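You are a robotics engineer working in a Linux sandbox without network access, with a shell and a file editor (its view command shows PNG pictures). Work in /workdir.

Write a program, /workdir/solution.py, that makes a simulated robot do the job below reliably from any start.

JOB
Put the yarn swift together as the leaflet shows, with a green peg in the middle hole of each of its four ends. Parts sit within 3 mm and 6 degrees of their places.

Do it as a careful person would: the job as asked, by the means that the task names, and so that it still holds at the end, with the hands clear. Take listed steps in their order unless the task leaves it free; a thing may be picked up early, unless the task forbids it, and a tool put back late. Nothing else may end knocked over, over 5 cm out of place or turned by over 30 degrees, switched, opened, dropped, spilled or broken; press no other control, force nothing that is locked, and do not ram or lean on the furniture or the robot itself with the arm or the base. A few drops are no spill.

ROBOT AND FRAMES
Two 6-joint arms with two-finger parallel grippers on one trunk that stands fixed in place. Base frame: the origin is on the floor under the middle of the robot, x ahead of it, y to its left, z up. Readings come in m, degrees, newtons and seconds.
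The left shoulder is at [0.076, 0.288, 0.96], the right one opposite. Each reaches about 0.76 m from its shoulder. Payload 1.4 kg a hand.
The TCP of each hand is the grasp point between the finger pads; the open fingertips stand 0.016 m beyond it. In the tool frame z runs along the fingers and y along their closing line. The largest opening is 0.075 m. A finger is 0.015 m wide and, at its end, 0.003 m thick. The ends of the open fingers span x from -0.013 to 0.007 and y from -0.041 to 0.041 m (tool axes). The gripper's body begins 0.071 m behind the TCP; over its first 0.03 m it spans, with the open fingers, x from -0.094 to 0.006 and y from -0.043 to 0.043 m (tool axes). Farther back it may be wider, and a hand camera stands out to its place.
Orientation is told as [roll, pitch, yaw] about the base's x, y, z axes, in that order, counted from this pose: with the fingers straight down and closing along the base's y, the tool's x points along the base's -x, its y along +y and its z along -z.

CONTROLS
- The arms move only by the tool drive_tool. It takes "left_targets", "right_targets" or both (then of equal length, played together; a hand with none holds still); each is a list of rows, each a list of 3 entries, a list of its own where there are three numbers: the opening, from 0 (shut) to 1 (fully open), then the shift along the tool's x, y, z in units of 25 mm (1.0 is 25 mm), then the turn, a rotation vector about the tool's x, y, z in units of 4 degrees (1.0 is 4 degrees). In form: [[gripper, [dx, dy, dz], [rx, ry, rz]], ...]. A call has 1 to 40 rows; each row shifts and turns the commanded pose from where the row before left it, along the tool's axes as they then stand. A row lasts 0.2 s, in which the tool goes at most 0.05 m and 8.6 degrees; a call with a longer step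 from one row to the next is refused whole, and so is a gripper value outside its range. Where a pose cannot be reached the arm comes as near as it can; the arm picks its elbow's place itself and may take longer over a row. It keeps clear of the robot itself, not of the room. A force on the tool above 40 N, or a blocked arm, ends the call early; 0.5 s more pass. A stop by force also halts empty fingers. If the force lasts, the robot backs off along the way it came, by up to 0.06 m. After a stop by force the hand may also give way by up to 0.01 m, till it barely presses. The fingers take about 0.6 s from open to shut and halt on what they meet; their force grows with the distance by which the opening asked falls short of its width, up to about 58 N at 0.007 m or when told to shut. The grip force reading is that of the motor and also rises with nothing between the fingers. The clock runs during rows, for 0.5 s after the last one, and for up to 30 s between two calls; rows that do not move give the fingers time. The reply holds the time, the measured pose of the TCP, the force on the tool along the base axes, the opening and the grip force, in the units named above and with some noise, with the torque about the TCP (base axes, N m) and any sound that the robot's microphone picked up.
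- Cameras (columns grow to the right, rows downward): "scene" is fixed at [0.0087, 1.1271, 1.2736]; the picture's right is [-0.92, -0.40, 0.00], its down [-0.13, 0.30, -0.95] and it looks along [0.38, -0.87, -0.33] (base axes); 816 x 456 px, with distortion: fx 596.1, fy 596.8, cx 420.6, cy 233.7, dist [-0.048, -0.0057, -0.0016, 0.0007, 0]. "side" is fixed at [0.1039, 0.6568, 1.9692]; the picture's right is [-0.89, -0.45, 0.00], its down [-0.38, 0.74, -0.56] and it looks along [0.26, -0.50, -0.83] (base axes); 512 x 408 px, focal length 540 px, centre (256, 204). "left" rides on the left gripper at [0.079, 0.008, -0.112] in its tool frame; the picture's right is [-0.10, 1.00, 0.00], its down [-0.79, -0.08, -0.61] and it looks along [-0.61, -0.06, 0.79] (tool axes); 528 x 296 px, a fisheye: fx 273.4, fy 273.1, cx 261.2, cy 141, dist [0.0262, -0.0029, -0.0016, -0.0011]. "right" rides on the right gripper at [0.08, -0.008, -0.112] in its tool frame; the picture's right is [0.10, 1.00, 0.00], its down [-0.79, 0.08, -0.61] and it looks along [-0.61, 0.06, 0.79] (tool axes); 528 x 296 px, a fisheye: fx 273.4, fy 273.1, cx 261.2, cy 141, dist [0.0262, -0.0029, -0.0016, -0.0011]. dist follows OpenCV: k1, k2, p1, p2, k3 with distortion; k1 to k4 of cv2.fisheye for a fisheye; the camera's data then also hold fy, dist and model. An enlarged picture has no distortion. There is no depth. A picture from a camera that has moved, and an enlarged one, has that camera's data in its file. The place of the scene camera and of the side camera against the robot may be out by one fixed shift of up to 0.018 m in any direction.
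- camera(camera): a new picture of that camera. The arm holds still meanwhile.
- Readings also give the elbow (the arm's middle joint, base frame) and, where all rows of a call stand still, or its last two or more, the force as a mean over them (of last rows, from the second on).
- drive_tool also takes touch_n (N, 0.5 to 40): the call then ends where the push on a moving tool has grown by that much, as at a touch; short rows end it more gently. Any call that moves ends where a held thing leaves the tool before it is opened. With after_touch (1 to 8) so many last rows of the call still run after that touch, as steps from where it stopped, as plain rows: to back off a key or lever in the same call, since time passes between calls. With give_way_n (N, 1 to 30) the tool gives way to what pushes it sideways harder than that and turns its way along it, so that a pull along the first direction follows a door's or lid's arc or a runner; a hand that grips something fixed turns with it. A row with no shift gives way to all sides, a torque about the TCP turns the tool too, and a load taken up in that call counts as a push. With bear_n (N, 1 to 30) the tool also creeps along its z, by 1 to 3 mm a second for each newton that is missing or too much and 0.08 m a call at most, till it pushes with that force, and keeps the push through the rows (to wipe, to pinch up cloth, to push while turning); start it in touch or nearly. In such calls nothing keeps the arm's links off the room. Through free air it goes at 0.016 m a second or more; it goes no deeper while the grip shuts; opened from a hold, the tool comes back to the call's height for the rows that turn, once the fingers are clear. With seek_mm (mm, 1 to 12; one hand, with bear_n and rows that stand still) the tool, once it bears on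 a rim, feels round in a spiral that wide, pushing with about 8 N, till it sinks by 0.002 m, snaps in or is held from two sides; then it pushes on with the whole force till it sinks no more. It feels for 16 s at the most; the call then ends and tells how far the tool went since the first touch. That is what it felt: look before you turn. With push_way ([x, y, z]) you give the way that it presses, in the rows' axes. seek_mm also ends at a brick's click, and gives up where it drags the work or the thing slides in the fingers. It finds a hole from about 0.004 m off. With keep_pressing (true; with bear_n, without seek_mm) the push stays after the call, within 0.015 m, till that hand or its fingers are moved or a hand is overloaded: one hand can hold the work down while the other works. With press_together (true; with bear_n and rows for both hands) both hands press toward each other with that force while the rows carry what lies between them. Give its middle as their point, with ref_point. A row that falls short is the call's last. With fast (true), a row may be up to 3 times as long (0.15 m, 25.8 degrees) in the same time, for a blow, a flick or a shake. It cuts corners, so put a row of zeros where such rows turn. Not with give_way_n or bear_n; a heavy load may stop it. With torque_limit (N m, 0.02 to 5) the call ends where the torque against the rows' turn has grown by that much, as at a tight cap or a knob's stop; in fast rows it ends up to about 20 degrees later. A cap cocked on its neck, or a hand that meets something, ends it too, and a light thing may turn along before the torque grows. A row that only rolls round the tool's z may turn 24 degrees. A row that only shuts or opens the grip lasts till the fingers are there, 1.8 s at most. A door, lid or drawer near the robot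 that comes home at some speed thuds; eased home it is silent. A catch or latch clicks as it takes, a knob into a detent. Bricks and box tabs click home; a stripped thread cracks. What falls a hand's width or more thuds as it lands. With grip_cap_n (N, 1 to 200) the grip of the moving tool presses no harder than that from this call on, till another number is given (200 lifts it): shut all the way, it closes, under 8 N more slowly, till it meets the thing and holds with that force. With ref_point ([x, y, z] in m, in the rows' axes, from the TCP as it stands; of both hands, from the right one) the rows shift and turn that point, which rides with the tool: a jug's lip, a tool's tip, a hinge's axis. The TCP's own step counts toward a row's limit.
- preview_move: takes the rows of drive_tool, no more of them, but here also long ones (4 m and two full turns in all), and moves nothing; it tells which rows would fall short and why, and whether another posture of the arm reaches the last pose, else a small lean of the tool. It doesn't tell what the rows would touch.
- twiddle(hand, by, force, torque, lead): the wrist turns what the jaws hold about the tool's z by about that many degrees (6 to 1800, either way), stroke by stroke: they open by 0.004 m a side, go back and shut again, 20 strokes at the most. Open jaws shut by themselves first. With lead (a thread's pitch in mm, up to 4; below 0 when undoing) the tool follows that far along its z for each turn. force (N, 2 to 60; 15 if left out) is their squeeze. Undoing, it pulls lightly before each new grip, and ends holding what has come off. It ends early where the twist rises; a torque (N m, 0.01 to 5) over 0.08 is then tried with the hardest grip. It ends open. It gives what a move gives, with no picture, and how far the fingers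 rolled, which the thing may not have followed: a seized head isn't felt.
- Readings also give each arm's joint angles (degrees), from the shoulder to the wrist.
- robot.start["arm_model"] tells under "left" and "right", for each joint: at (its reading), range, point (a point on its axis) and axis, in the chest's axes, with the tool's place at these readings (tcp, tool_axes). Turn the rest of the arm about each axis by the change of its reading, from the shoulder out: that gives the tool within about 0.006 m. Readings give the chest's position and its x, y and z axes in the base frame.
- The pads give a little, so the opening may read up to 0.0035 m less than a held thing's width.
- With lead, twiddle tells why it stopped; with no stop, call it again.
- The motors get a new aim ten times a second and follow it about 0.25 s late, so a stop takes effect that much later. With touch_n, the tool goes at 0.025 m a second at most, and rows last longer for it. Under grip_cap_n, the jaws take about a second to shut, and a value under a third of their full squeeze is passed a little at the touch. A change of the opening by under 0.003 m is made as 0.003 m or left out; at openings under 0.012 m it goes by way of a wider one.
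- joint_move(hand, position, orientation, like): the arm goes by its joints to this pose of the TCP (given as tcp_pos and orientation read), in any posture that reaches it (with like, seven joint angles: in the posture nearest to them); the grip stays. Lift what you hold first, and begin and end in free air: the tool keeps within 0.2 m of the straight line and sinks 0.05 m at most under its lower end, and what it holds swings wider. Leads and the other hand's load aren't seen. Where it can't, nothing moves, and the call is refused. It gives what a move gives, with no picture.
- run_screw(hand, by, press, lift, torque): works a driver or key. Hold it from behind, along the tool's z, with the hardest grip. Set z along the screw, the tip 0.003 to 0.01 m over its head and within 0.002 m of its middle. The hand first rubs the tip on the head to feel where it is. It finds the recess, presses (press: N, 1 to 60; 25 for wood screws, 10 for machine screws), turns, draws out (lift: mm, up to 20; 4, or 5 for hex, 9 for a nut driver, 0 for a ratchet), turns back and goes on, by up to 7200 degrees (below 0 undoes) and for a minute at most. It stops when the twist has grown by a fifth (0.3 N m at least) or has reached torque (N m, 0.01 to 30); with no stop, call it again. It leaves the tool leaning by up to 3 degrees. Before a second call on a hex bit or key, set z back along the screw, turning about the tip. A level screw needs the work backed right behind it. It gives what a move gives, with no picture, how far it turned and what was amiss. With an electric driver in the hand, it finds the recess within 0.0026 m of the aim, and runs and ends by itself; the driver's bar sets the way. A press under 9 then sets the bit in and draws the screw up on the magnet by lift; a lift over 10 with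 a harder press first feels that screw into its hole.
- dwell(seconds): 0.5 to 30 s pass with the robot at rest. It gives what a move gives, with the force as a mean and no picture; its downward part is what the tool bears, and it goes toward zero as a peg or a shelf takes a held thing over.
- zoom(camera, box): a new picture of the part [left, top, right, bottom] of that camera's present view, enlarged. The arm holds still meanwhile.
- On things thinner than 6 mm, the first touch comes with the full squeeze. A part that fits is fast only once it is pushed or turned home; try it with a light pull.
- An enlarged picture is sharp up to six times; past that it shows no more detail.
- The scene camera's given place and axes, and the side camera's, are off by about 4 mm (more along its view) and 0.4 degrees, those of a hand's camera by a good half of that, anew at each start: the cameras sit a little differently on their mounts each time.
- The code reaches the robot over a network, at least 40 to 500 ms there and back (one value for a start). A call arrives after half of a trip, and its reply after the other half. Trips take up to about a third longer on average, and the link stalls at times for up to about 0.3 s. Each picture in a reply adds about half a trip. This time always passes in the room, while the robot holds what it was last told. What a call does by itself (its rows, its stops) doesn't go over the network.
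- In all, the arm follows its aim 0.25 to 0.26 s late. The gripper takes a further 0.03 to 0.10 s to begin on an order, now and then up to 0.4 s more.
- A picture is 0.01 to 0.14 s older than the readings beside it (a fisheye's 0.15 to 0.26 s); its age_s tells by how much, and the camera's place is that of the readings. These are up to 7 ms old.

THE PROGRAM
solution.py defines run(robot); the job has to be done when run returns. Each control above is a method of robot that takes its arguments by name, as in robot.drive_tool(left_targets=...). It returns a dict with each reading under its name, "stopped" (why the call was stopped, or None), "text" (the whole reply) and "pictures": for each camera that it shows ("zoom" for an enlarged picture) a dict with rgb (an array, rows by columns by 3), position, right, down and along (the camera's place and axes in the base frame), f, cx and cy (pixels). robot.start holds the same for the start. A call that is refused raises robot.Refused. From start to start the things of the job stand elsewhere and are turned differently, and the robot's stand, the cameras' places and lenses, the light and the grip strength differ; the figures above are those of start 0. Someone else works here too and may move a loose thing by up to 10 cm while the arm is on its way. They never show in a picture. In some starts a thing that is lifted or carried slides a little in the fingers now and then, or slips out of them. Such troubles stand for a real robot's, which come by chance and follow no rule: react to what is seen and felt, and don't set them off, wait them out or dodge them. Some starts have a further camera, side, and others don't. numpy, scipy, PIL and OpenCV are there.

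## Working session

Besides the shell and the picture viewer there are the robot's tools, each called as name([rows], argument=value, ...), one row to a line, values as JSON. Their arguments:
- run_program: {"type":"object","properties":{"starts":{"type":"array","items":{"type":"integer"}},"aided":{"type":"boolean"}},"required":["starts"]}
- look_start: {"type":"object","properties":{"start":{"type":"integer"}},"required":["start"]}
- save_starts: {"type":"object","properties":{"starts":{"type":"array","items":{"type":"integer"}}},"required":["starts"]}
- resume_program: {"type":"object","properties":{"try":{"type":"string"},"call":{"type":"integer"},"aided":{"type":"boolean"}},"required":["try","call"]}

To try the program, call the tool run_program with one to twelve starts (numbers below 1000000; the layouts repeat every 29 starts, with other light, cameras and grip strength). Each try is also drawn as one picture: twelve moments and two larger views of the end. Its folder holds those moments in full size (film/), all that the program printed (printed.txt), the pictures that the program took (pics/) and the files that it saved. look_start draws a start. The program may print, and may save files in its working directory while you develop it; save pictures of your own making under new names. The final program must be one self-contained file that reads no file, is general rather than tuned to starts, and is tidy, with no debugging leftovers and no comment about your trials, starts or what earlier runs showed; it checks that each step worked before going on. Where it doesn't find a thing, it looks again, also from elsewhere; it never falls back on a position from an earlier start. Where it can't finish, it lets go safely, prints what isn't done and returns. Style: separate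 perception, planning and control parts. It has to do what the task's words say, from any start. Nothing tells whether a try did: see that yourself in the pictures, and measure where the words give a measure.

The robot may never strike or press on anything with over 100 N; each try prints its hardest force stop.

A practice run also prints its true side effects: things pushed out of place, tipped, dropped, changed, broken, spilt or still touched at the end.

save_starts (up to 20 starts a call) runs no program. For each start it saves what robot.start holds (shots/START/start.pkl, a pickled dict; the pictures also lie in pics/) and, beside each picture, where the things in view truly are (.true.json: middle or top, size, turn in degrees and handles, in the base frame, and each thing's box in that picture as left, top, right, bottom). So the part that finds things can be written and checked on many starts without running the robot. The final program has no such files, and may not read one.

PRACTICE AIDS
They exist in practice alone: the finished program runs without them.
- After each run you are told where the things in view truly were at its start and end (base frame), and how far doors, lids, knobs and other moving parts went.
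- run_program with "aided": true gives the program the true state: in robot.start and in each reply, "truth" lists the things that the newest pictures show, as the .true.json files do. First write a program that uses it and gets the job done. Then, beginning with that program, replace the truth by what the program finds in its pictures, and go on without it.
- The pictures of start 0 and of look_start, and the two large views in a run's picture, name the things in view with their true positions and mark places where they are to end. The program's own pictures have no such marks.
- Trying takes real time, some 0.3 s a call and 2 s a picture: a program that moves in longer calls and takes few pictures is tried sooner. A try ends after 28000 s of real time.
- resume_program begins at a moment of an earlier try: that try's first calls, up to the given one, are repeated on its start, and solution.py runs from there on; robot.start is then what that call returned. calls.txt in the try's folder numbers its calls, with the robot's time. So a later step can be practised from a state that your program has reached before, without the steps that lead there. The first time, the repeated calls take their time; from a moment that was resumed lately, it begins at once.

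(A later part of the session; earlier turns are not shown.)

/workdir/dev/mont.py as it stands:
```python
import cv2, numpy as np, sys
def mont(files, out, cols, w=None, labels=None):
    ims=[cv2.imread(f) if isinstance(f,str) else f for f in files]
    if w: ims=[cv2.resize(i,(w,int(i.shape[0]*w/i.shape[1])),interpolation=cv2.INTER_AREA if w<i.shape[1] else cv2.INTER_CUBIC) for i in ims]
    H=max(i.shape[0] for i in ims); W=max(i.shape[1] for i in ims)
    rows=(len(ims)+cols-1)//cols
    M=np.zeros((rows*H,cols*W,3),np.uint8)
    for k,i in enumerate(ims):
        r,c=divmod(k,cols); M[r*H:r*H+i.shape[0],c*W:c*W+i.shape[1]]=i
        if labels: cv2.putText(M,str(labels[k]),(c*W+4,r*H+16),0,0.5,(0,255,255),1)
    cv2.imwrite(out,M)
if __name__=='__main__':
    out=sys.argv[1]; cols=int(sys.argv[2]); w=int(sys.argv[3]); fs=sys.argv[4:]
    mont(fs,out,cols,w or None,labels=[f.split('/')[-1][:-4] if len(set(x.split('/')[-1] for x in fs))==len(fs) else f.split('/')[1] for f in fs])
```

View /workdir/dev/m1.png

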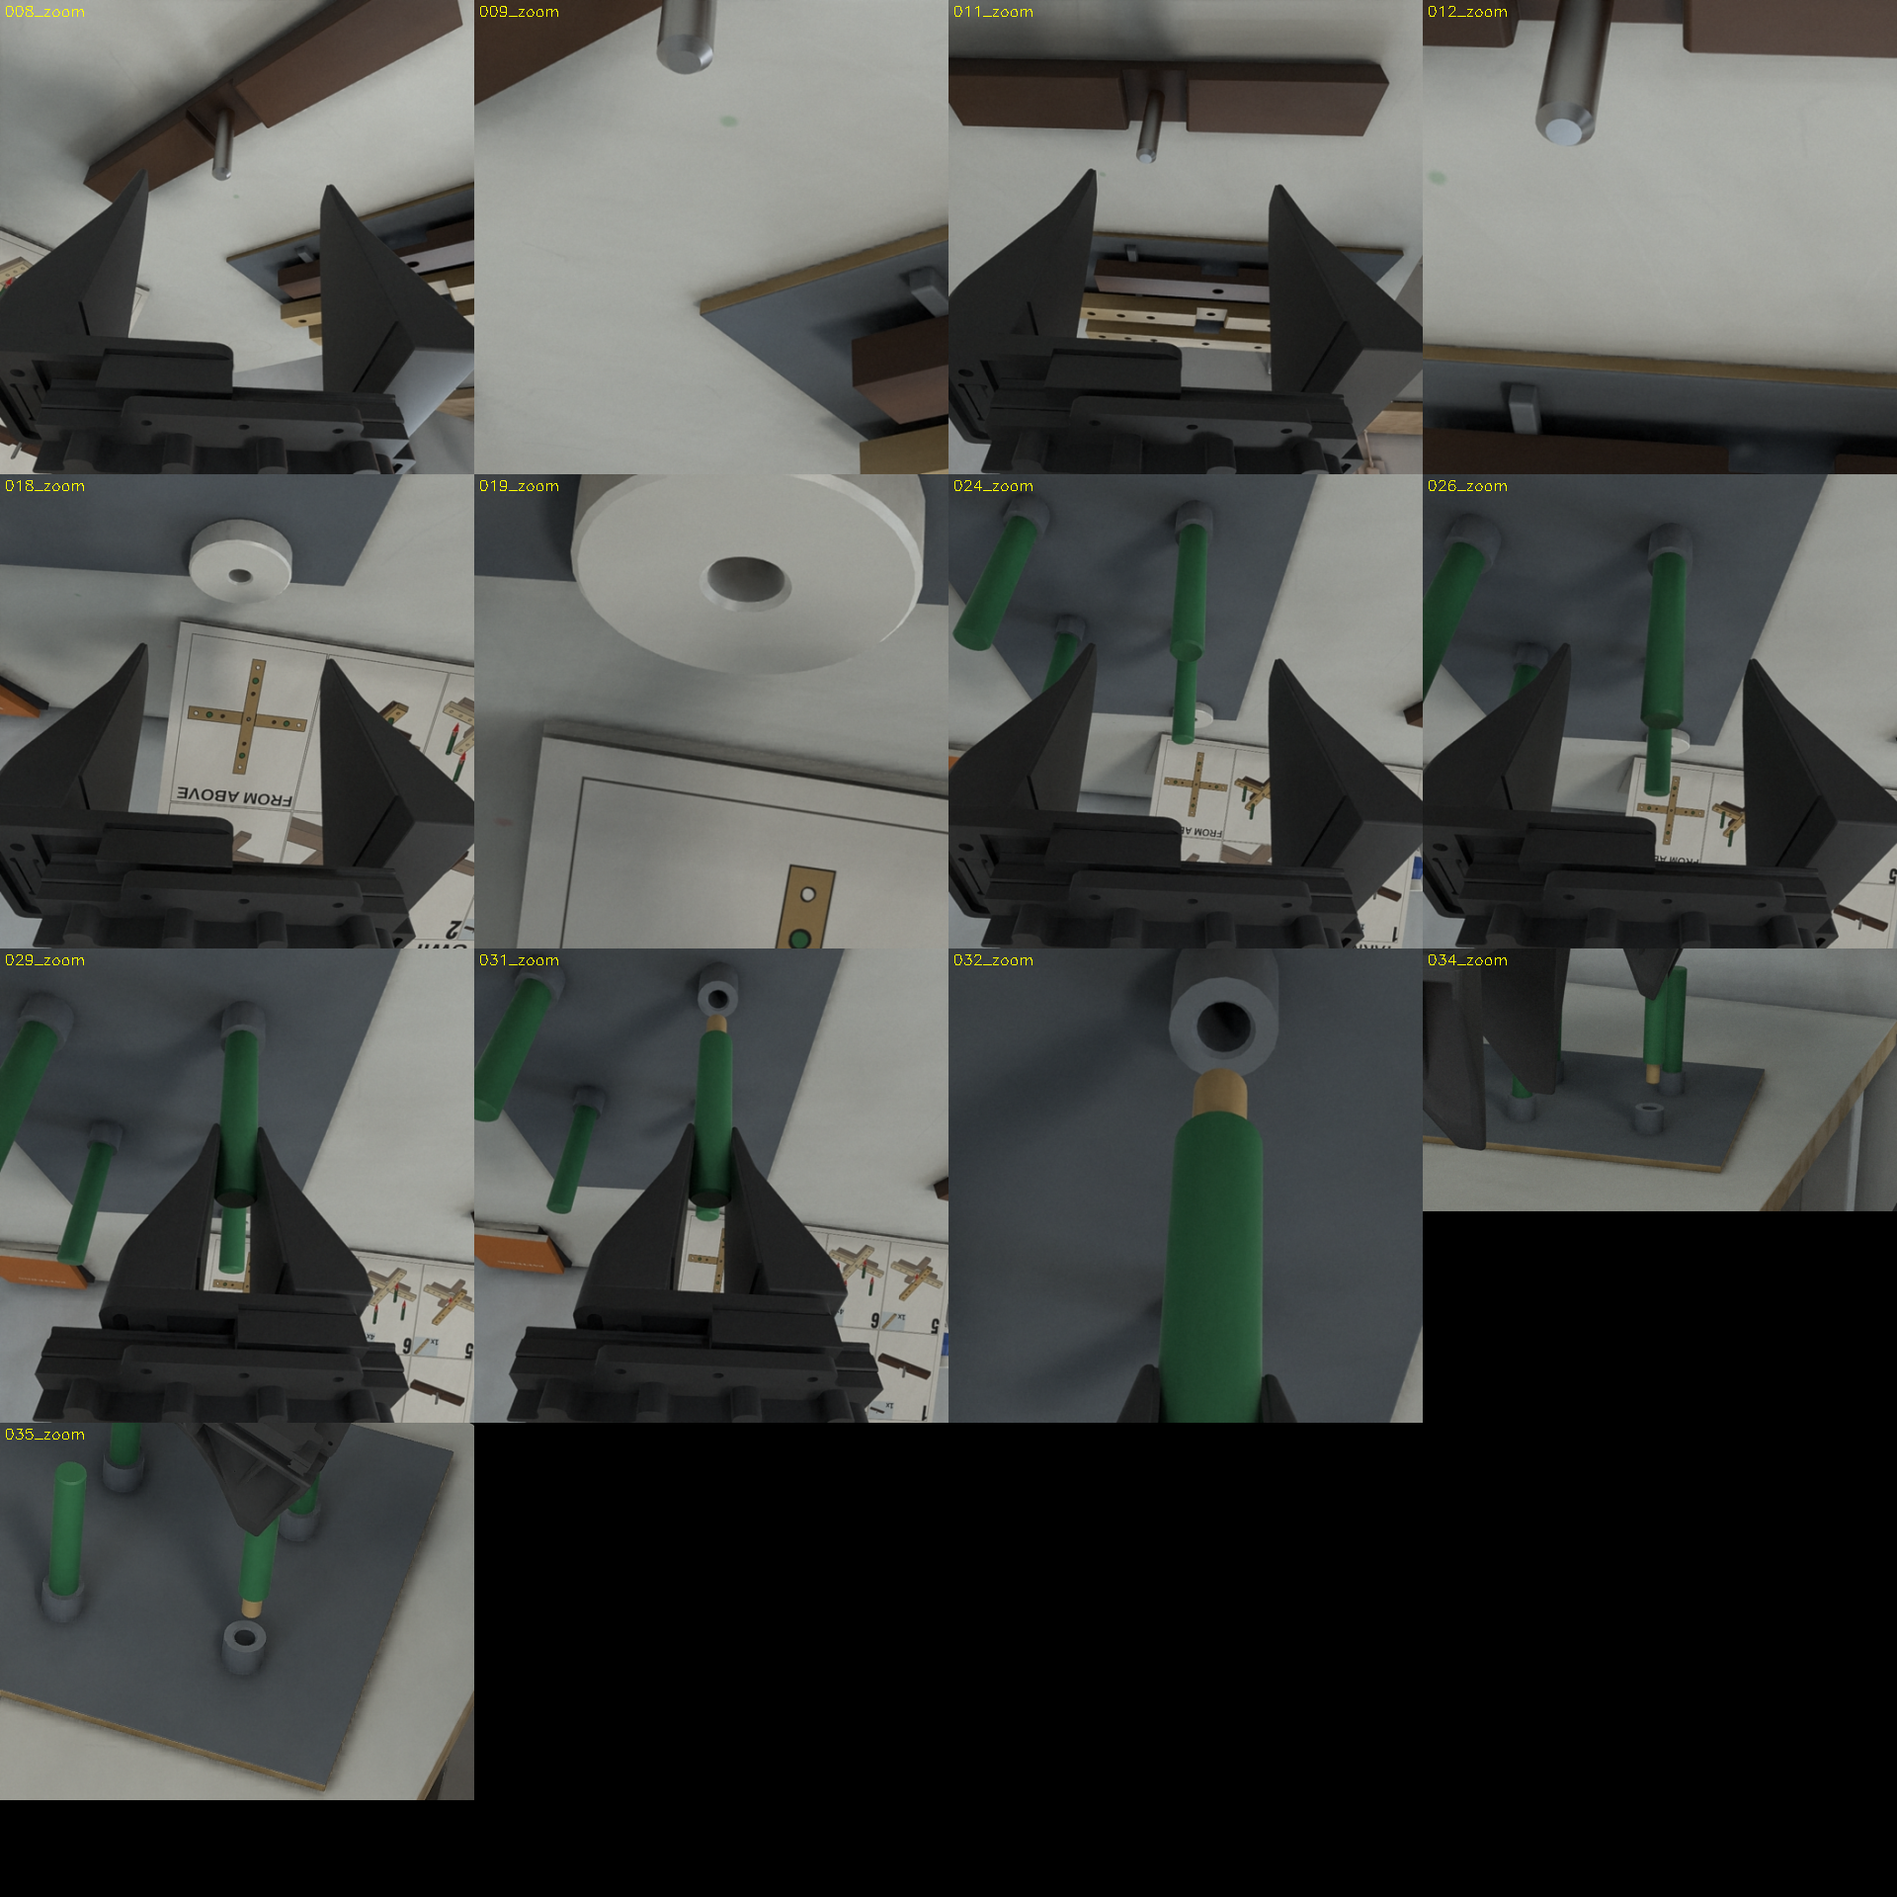

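```bash
mkdir -p /workdir/src; cd /workdir; cat > src/a_geometry.py <<'EOF'
"""Builds the yarn swift: base, cross foot, bearing disc, two arms, four pegs.

Every part is located by fitting its edge model to a hand camera's picture. The part in
the hand and the place where it belongs are measured in the same picture, so the arm's own
errors drop out. Lengths are in metres, angles in degrees unless a name says otherwise.
"""
import itertools
from dataclasses import dataclass, field

import cv2
import numpy as np
from scipy.optimize import least_squares
from scipy.spatial.transform import Rotation

# ======================================================================================
# Geometry
# ======================================================================================

UP = np.array([0.0, 0.0, 1.0])
FINGERS_DOWN = np.diag([-1.0, 1.0, -1.0])


def rigid(rotation=np.eye(3), position=(0.0, 0.0, 0.0)):
    pose = np.eye(4)
    pose[:3, :3], pose[:3, 3] = rotation, position
    return pose


def inverse(pose):
    return rigid(pose[:3, :3].T, -pose[:3, :3].T @ pose[:3, 3])


def carry(pose, points):
    """The points, given in the pose's frame, in the frame that the pose is given in."""
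    return np.asarray(points, float) @ pose[:3, :3].T + pose[:3, 3]


def shift(x=0.0, y=0.0, z=0.0):
    return rigid(position=(x, y, z))


def turn(axis, degrees):
    vector = np.zeros(3)
    vector["xyz".index(axis)] = np.radians(degrees)
    return rigid(cv2.Rodrigues(vector)[0])


def twist(vector):
    """The pose made of a shift (first three entries) and a rotation vector in radians."""
    return rigid(cv2.Rodrigues(np.asarray(vector[3:], float))[0], vector[:3])


def untwist(pose):
    return np.r_[pose[:3, 3], Rotation.from_matrix(pose[:3, :3]).as_rotvec()]


def level(x, y, z, yaw=0.0):
    return shift(x, y, z) @ turn("z", yaw)


def raised(pose, height):
    return shift(z=height) @ pose


def pointing(tilt):
    """A tool frame whose fingers lean from straight down toward +x by tilt."""
    return turn("y", -tilt) @ rigid(FINGERS_DOWN)


def yaw_of(pose):
    return np.degrees(np.arctan2(pose[1, 0], pose[0, 0]))


def lean_of(pose):
    """The angle between the pose's z axis and the vertical, either way up."""
    return np.degrees(np.arccos(min(1.0, abs(pose[2, 2]))))


def wrap(angle, period=360.0):
    return (angle + period / 2) % period - period / 2


def unit(vectors):
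    vectors = np.asarray(vectors, float)
    return vectors / (np.linalg.norm(vectors, axis=-1, keepdims=True) + 1e-12)


def apart(first, second):
    """Distance and angle between two poses."""
    step = untwist(inverse(first) @ second)
    return np.linalg.norm(step[:3]), np.degrees(np.linalg.norm(step[3:]))


def between(first, second, share):
    return first @ twist(share * untwist(inverse(first) @ second))


def aligned(pose, axis):
    """The pose turned the shortest way about its origin so that its z lies along axis."""
    cross = np.cross(pose[:3, 2], axis)
    angle = np.arctan2(np.linalg.norm(cross), pose[:3, 2] @ axis)
    return rigid(cv2.Rodrigues(unit(cross) * angle)[0] @ pose[:3, :3], pose[:3, 3])


# ======================================================================================
# The robot
# ======================================================================================

ARM_ROOT = {"left": np.array([0.06, 0.3, 0.96]), "right": np.array([0.06, -0.3, 0.96])}
SHOULDER_OUT, UPPER_ARM, FOREARM, WRIST_DROP = 0.02, 0.264, (0.245, 0.06), 0.074
TCP_FROM_WRIST = np.array([-0.044, 0.0, -0.1662])
JOINT_RANGE = np.array([[-140, 140], [-88, 118], [16, 175], [-88, 88], [-88, 88], [-118, 118]])
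FULL_OPENING = 0.075


def forward(side, joints):
    """The tool pose at these joint angles: swing, shoulder, elbow, pitch, roll, twist."""
    swing, shoulder, elbow, pitch, roll, spin = joints
    return (level(*ARM_ROOT[side], swing) @ shift(SHOULDER_OUT) @ turn("y", shoulder)
            @ shift(z=UPPER_ARM) @ turn("y", elbow - 90) @ shift(FOREARM[0], 0, FOREARM[1])
            @ turn("y", pitch - 90) @ shift(z=-WRIST_DROP) @ turn("x", roll) @ turn("z", spin)
            @ rigid(FINGERS_DOWN, TCP_FROM_WRIST))


def joints_of(side, poses):
    """Joint angles for one or many tool poses, and how far each is from a stretched arm."""
    hand = poses[..., :3, :3] @ FINGERS_DOWN
    wrist = poses[..., :3, 3] - hand @ TCP_FROM_WRIST - ARM_ROOT[side]
    swing = np.arctan2(wrist[..., 1], wrist[..., 0])
    c, s = np.cos(swing), np.sin(swing)
    outward = c[..., None] * hand[..., 0, :] + s[..., None] * hand[..., 1, :]
    across = c[..., None] * hand[..., 1, :] - s[..., None] * hand[..., 0, :]
    slope = np.arctan2(outward[..., 2], hand[..., 2, 2])
    roll = np.arcsin(np.clip(-across[..., 2], -1, 1))
    spin = np.arctan2(across[..., 0], across[..., 1])
    out = np.hypot(wrist[..., 0], wrist[..., 1]) - SHOULDER_OUT + WRIST_DROP * np.sin(slope)
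    up = wrist[..., 2] + WRIST_DROP * np.cos(slope)
    span, forearm = np.hypot(out, up), np.hypot(*FOREARM)
    bend = np.arccos(np.clip((span**2 - UPPER_ARM**2 - forearm**2) / (2 * UPPER_ARM * forearm), -1, 1))
    shoulder = np.arctan2(out, up) - np.arctan2(forearm * np.sin(bend), UPPER_ARM + forearm * np.cos(bend))
    elbow = bend + np.arctan2(FOREARM[1], FOREARM[0])
    joints = np.stack([swing, shoulder, elbow, np.pi + slope - shoulder - elbow, roll, spin], axis=-1)
    return np.degrees(joints), UPPER_ARM + forearm - span


def reach_margin(side, poses):
    """The least room, in degrees, that any joint has left over all the poses."""
    joints, slack = joints_of(side, np.asarray(poses))
    room = np.minimum(joints - JOINT_RANGE[:, 0], JOINT_RANGE[:, 1] - joints).min(axis=-1)
    return float(np.min(np.where(slack < 0, -10 + 500 * slack, room)))


# A finger's cross-sections along the tool's z: (z, rear x, front x, thickness).
FINGER_SECTIONS = [(0.017, -0.013, 0.007, 0.003), (0.0, -0.025, 0.007, 0.007),
                   (-0.02, -0.04, 0.007, 0.015), (-0.058, -0.085, 0.007, 0.034),
                   (-0.075, -0.094, 0.007, 0.034)]
PALM = ((-0.094, -0.05, -0.2), (0.007, 0.05, -0.058))


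def corners(low, high):
    return np.array(list(itertools.product(*zip(low, high))), float)


def gripper_hulls(opening):
    """Convex pieces of the gripper in the tool frame, each as its corner points."""
    hulls = [corners(*PALM)]
    for sign in (-1, 1):
        rings = [[(x, sign * (opening / 2 + y), z) for x in (rear, front) for y in (0, thick)]
                 for z, rear, front, thick in FINGER_SECTIONS]
        hulls += [np.array(a + b) for a, b in zip(rings, rings[1:])]
    return hulls


# ======================================================================================
# The parts
# ======================================================================================

TABLE = 0.74
BAR_WIDTH, BAR_HEIGHT, NOTCH_WIDTH, NOTCH_BEVEL = 0.034, 0.018, 0.0346, 0.0015
FOOT_LENGTH, ARM_LENGTH = 0.24, 0.32
BORE_RADIUS, HOLE_RADIUS, HOLE_OFFSETS = 0.0053, 0.005, (0.07, 0.105, 0.14)
PIN_RADIUS, PIN_TOP, PIN_BEVEL = 0.005, 0.051, 0.002
DISC_RADIUS, DISC_HEIGHT, DISC_BEVEL = 0.024, 0.012, 0.001
PEG_RADIUS, PEG_LENGTH, TENON_RADIUS, TENON_LENGTH = 0.008, 0.085, 0.0047, 0.017
BOARD_SIZE, RAIL_TOP, SOCKET_TOP = (0.33, 0.25, 0.006), 0.014, 0.024

WOOD, DARK, GREEN, WHITE, SLATE, STEEL = range(6)
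EDGE = np.dtype([("point", float, 3), ("tangent", float, 3), ("face", float, 3),
                 ("other_face", float, 3), ("colour", int), ("hole", bool)])


def edge_samples(points, tangents, face, other_face, colour, hole=False):
    samples = np.zeros(len(points), EDGE)
    for name, value in zip(EDGE.names, (points, tangents, face, other_face, colour, hole)):
        samples[name] = value
    return samples


def straight_edge(start, end, face, other_face, colour, spacing=0.002):
    start, run = np.asarray(start, float), np.subtract(end, start)
    count = max(1, round(np.linalg.norm(run) / spacing))
    shares = (np.arange(count)[:, None] + 0.5) / count
    return edge_samples(start + shares * run, unit(run), face, other_face, colour)


def round_edge(centre, radius, face, other_face, colour, hole=False):
    """A circle about z; each of its two faces is given as (radial, axial) normal."""
    count = int(np.clip(radius / 0.00025, 20, 72))
    angles = (np.arange(count) + 0.5) * 2 * np.pi / count
    radial = np.c_[np.cos(angles), np.sin(angles), 0 * angles]
    normals = [unit(out * radial + up * UP) for out, up in (face, other_face)]
    return edge_samples(centre + radius * radial, np.cross(UP, radial), *normals, colour, hole)


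def hole_rims(x, radius, bottom, top, colour):
    return [round_edge((x, 0, z), radius, (0, way), (-1, 0), colour, hole=True)
            for z, way in ((bottom, -1), (top, 1))]


@dataclass
class Shape:
    """Sharp edges, and the solids (boxes, and cylinders about z) that a part is made of."""
    colour: int
    edges: np.ndarray
    boxes: list = field(default_factory=list)        # (low corner, high corner)
    cylinders: list = field(default_factory=list)    # (radius, bottom, top, colour)

    def bounds(self):
        return self.edges["point"].min(axis=0), self.edges["point"].max(axis=0)

    def outline(self, eye):
        """The edges, with the lines at which the cylinders curve out of sight."""
        pieces, distance = [self.edges], np.hypot(eye[0], eye[1])
        toward = unit([eye[0], eye[1], 0.0])
        for (radius, bottom, top, colour), sign in itertools.product(self.cylinders, (-1, 1)):
            if distance > radius:
                share = radius / distance
                out = share * toward + sign * np.sqrt(1 - share**2) * np.cross(UP, toward)
                pieces.append(straight_edge(radius * out + bottom * UP, radius * out + top * UP,
                                            unit(out + 0.2 * toward), unit(out - 0.2 * toward),
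                                            colour, spacing=0.001))
        return np.concatenate(pieces)

    def hides(self, points, eye):
        """Whether the sight line from each point to the eye passes through the part."""
        rays = eye - points
        rays[abs(rays) < 1e-9] = 1e-9
        hidden = np.zeros(len(points), bool)
        for low, high in self.boxes:
            a, b = (low - points) / rays, (high - points) / rays
            enter, leave = np.minimum(a, b).max(axis=1), np.maximum(a, b).min(axis=1)
            hidden |= (leave > np.maximum(enter, 0)) & (enter < 1)
        for radius, bottom, top, _ in self.cylinders:
            square = (rays[:, :2]**2).sum(axis=1)
            middle = -(points[:, :2] * rays[:, :2]).sum(axis=1) / square
            half = middle**2 - ((points[:, :2]**2).sum(axis=1) - radius**2) / square
            root = np.sqrt(np.maximum(half, 0))
            a, b = (bottom - points[:, 2]) / rays[:, 2], (top - points[:, 2]) / rays[:, 2]
            enter = np.maximum(middle - root, np.minimum(a, b))
            leave = np.minimum(middle + root, np.maximum(a, b))
            hidden |= (half > 0) & (leave > np.maximum(enter, 0)) & (enter < 1)
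        return hidden


def bar_shape(length, colour, notch_up, holes=(), pin=False):
    """A bar along x with a half-lap notch; the origin is the middle of the notch's floor."""
    w, h, n, b = BAR_WIDTH / 2, BAR_HEIGHT / 2, NOTCH_WIDTH / 2, NOTCH_BEVEL
    way, end = (1 if notch_up else -1), length / 2
    half = [(end, -h), (end, h), (n + b, h), (n, h - b), (n, 0)]
    profile = np.array([(x, 0, way * z) for x, z in half + [(-x, z) for x, z in half[::-1]]])
    runs = np.roll(profile, -1, axis=0) - profile
    normals = way * unit(np.cross((0, 1, 0), runs))
    edges, side = [], np.array([0, w, 0])
    for i, (point, run, normal) in enumerate(zip(profile, runs, normals)):
        edges += [straight_edge(point + s * side, point + run + s * side, normal, (0, s, 0), colour)
                  for s in (-1, 1)]
        if point[2] != 0:
            edges.append(straight_edge(point - side, point + side, normals[i - 1], normal, colour))
    for x in holes:
        edges += hole_rims(x, HOLE_RADIUS, -h, h, colour) + hole_rims(-x, HOLE_RADIUS, -h, h, colour)
    cylinders = []
    if pin:
        cylinders = [(PIN_RADIUS, 0.0, PIN_TOP - PIN_BEVEL, STEEL)]
        edges += [round_edge((0, 0, PIN_TOP - PIN_BEVEL), PIN_RADIUS, (1, 1), (1, 0), STEEL),
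                  round_edge((0, 0, PIN_TOP), PIN_RADIUS - PIN_BEVEL, (0, 1), (1, 1), STEEL)]
    else:
        edges += hole_rims(0.0, BORE_RADIUS, *sorted((0.0, -way * h)), colour)
    blocks = [(-end, end, -h, 0), (n + b, end, 0, h), (-end, -n - b, 0, h),
              (n, n + b, 0, h - b), (-n - b, -n, 0, h - b)]
    boxes = [(np.array([x0, -w, min(way * z0, way * z1)]), np.array([x1, w, max(way * z0, way * z1)]))
             for x0, x1, z0, z1 in blocks]
    return Shape(colour, np.concatenate(edges), boxes, cylinders)


def disc_shape():
    """The bearing disc about z; the origin is its middle."""
    h, b, edges = DISC_HEIGHT / 2, DISC_BEVEL, []
    for way in (-1, 1):
        edges += [round_edge((0, 0, way * h), DISC_RADIUS - b, (0, way), (1, way), WHITE),
                  round_edge((0, 0, way * (h - b)), DISC_RADIUS, (1, way), (1, 0), WHITE),
                  round_edge((0, 0, way * (h - b)), BORE_RADIUS, (0, way), (-1, 0), WHITE, hole=True)]
    return Shape(WHITE, np.concatenate(edges), cylinders=[(DISC_RADIUS, b - h, h - b, WHITE)])


def peg_shape():
    """A peg along z; the origin is the middle of its shoulder, with the tenon below."""
    b, tip = 0.001, 0.0015
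    edges = [round_edge((0, 0, PEG_LENGTH), PEG_RADIUS - b, (0, 1), (1, 1), GREEN),
             round_edge((0, 0, PEG_LENGTH - b), PEG_RADIUS, (1, 1), (1, 0), GREEN),
             round_edge((0, 0, 0), PEG_RADIUS, (0, -1), (1, 0), GREEN),
             round_edge((0, 0, tip - TENON_LENGTH), TENON_RADIUS, (1, -1), (1, 0), WOOD),
             round_edge((0, 0, -TENON_LENGTH), TENON_RADIUS - tip, (0, -1), (1, -1), WOOD)]
    return Shape(GREEN, np.concatenate(edges), cylinders=[(PEG_RADIUS, 0.0, PEG_LENGTH - b, GREEN),
                                                          (TENON_RADIUS, tip - TENON_LENGTH, 0.0, WOOD)])


def board_shape():
    """The slate-coloured top of a parts board; the origin is its middle."""
    x, y = BOARD_SIZE[0] / 2, BOARD_SIZE[1] / 2
    ring = np.array([(x, y, 0), (-x, y, 0), (-x, -y, 0), (x, -y, 0)])
    edges = [straight_edge(a, b, UP, unit(a + b), SLATE, spacing=0.005)
             for a, b in zip(ring, np.roll(ring, -1, axis=0))]
    return Shape(SLATE, np.concatenate(edges))


BASE = bar_shape(FOOT_LENGTH, DARK, True, pin=True)
FOOT = bar_shape(FOOT_LENGTH, DARK, False)
LOWER_ARM = bar_shape(ARM_LENGTH, WOOD, True, HOLE_OFFSETS)
UPPER_ARM_BAR = bar_shape(ARM_LENGTH, WOOD, False, HOLE_OFFSETS)
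DISC, PEG, BOARD = disc_shape(), peg_shape(), board_shape()


EOF
cat > dev/t3.py <<'EOF'
import sys; sys.path.insert(0,'src')
from a_geometry import *
import pickle
np.set_printoptions(precision=4, suppress=True, linewidth=160)
D=pickle.load(open('runs/006_start0/log.pkl','rb'))
for l in D['log'][::2]:
    r=l['read']
    for h in ('right',):
        T=rigid(Rotation.from_euler('xyz', r[h+'_orientation'], degrees=True).as_matrix() @ FINGERS_DOWN, r[h+'_tcp_pos'])
        q,s=joints_of(h,T); print(q.round(1),r[h+'_joint angles'],apart(forward(h,q),T))
S=LOWER_ARM; print(len(S.edges), S.bounds()); e=S.edges[::60]; print(np.c_[e['point'],e['face'],e['other_face']][:8])
# gripper mask overlay
from mont import mont
ims=[]
for f,i,h in (('006',8,'right'),('006',9,'right'),('005',3,'left'),('005',2,'left')):
    l=pickle.load(open(f'runs/{f}_start0/log.pkl','rb'))['log'][i]; r=l['read']; p=l['pic']
    T=rigid(Rotation.from_euler('xyz', r[h+'_orientation'], degrees=True).as_matrix() @ FINGERS_DOWN, r[h+'_tcp_pos'])
    C=inverse(rigid(np.array([p['right'],p['down'],p['along']]).T,p['position']))@T
    im=np.clip(p['rgb'][...,::-1]*1.6,0,255).astype(np.uint8).copy(); m=np.zeros(im.shape[:2],np.uint8)
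    for hull in gripper_hulls(r[h+'_gripper_width']):
        c=carry(C,hull); c[:,2]=np.maximum(c[:,2],0.005); u=c[:,:2]/c[:,2:]*p['f']+[p['cx'],p['cy']]
        cv2.fillConvexPoly(m,cv2.convexHull(u.round().astype(np.int32)),1)
    im[cv2.morphologyEx(m,cv2.MORPH_GRADIENT,np.ones((2,2),np.uint8))>0]=(0,0,255); ims.append(im)
mont(ims,'dev/m1.png',4)
EOF
python3 dev/t3.py
```

```text
[-10.1   3.4  96.7  79.7   0.   10.1] [-10.1, 3.4, 0.0, 96.7, 79.7, 89.9, -10.1] (np.float64(3.3766115072321297e-16), np.float64(5.695320775229255e-15))
[34.4 51.4 61.7 51.7 -0.   0.4] [34.4, 51.4, 0.0, 61.7, 51.7, 90.0, -0.3] (np.float64(1.6653345369377348e-16), np.float64(5.894697897487256e-16))
[34.3 53.6 57.7 56.6  8.8 35.1] [34.3, 53.6, 0.0, 57.7, 56.6, 81.1, -35.1] (np.float64(2.0770370905276122e-16), np.float64(2.0979406438831693e-14))
[ 1.4 56.2 64.8 23.9 -0.7 -1.3] [1.4, 56.1, 0.0, 64.9, 23.8, 90.7, 1.3] (np.float64(1.1102230246251565e-16), np.float64(3.4490219331130978e-15))
[ -4.   18.  119.8  22.    1.4   4.1] [-4.0, 18.0, 0.0, 119.8, 22.1, 88.6, -4.1] (np.float64(1.5700924586837752e-16), np.float64(6.209105015907816e-15))
[ -4.   14.2 115.5  30.8   1.7   4. ] [-4.0, 14.1, 0.0, 115.6, 30.8, 88.3, -4.0] (np.float64(2.5438405243138006e-16), np.float64(7.271441435933305e-15))
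[ -4.   14.2 115.5  30.8   1.7   4. ] [-4.0, 14.1, 0.0, 115.6, 30.8, 88.3, -4.0] (np.float64(2.5438405243138006e-16), np.float64(7.271441435933305e-15))
[ -4.   14.2 115.5  30.8   1.7   4. ] [-4.0, 14.1, 0.0, 115.6, 30.8, 88.3, -4.0] (np.float64(2.5438405243138006e-16), np.float64(7.271441435933305e-15))
1112 (array([-0.16 , -0.017, -0.009]), array([0.16 , 0.017, 0.009]))
[[ 0.16   -0.017  -0.008   1.      0.      0.      0.     -1.      0.    ]
 [ 0.1093 -0.017   0.009   0.     -0.      1.      0.     -1.      0.    ]
 [ 0.1312  0.017   0.009   0.     -0.      1.      0.      1.      0.    ]
 [ 0.16   -0.01    0.009   1.      0.      0.      0.     -0.      1.    ]
 [ 0.0122 -0.017   0.      0.     -0.      1.      0.     -1.      0.    ]
 [-0.0218 -0.017   0.009   0.     -0.      1.      0.     -1.      0.    ]
 [-0.1411 -0.017   0.009   0.     -0.      1.      0.     -1.      0.    ]
 [-0.1192  0.017   0.009   0.     -0.      1.      0.      1.      0.    ]]
```

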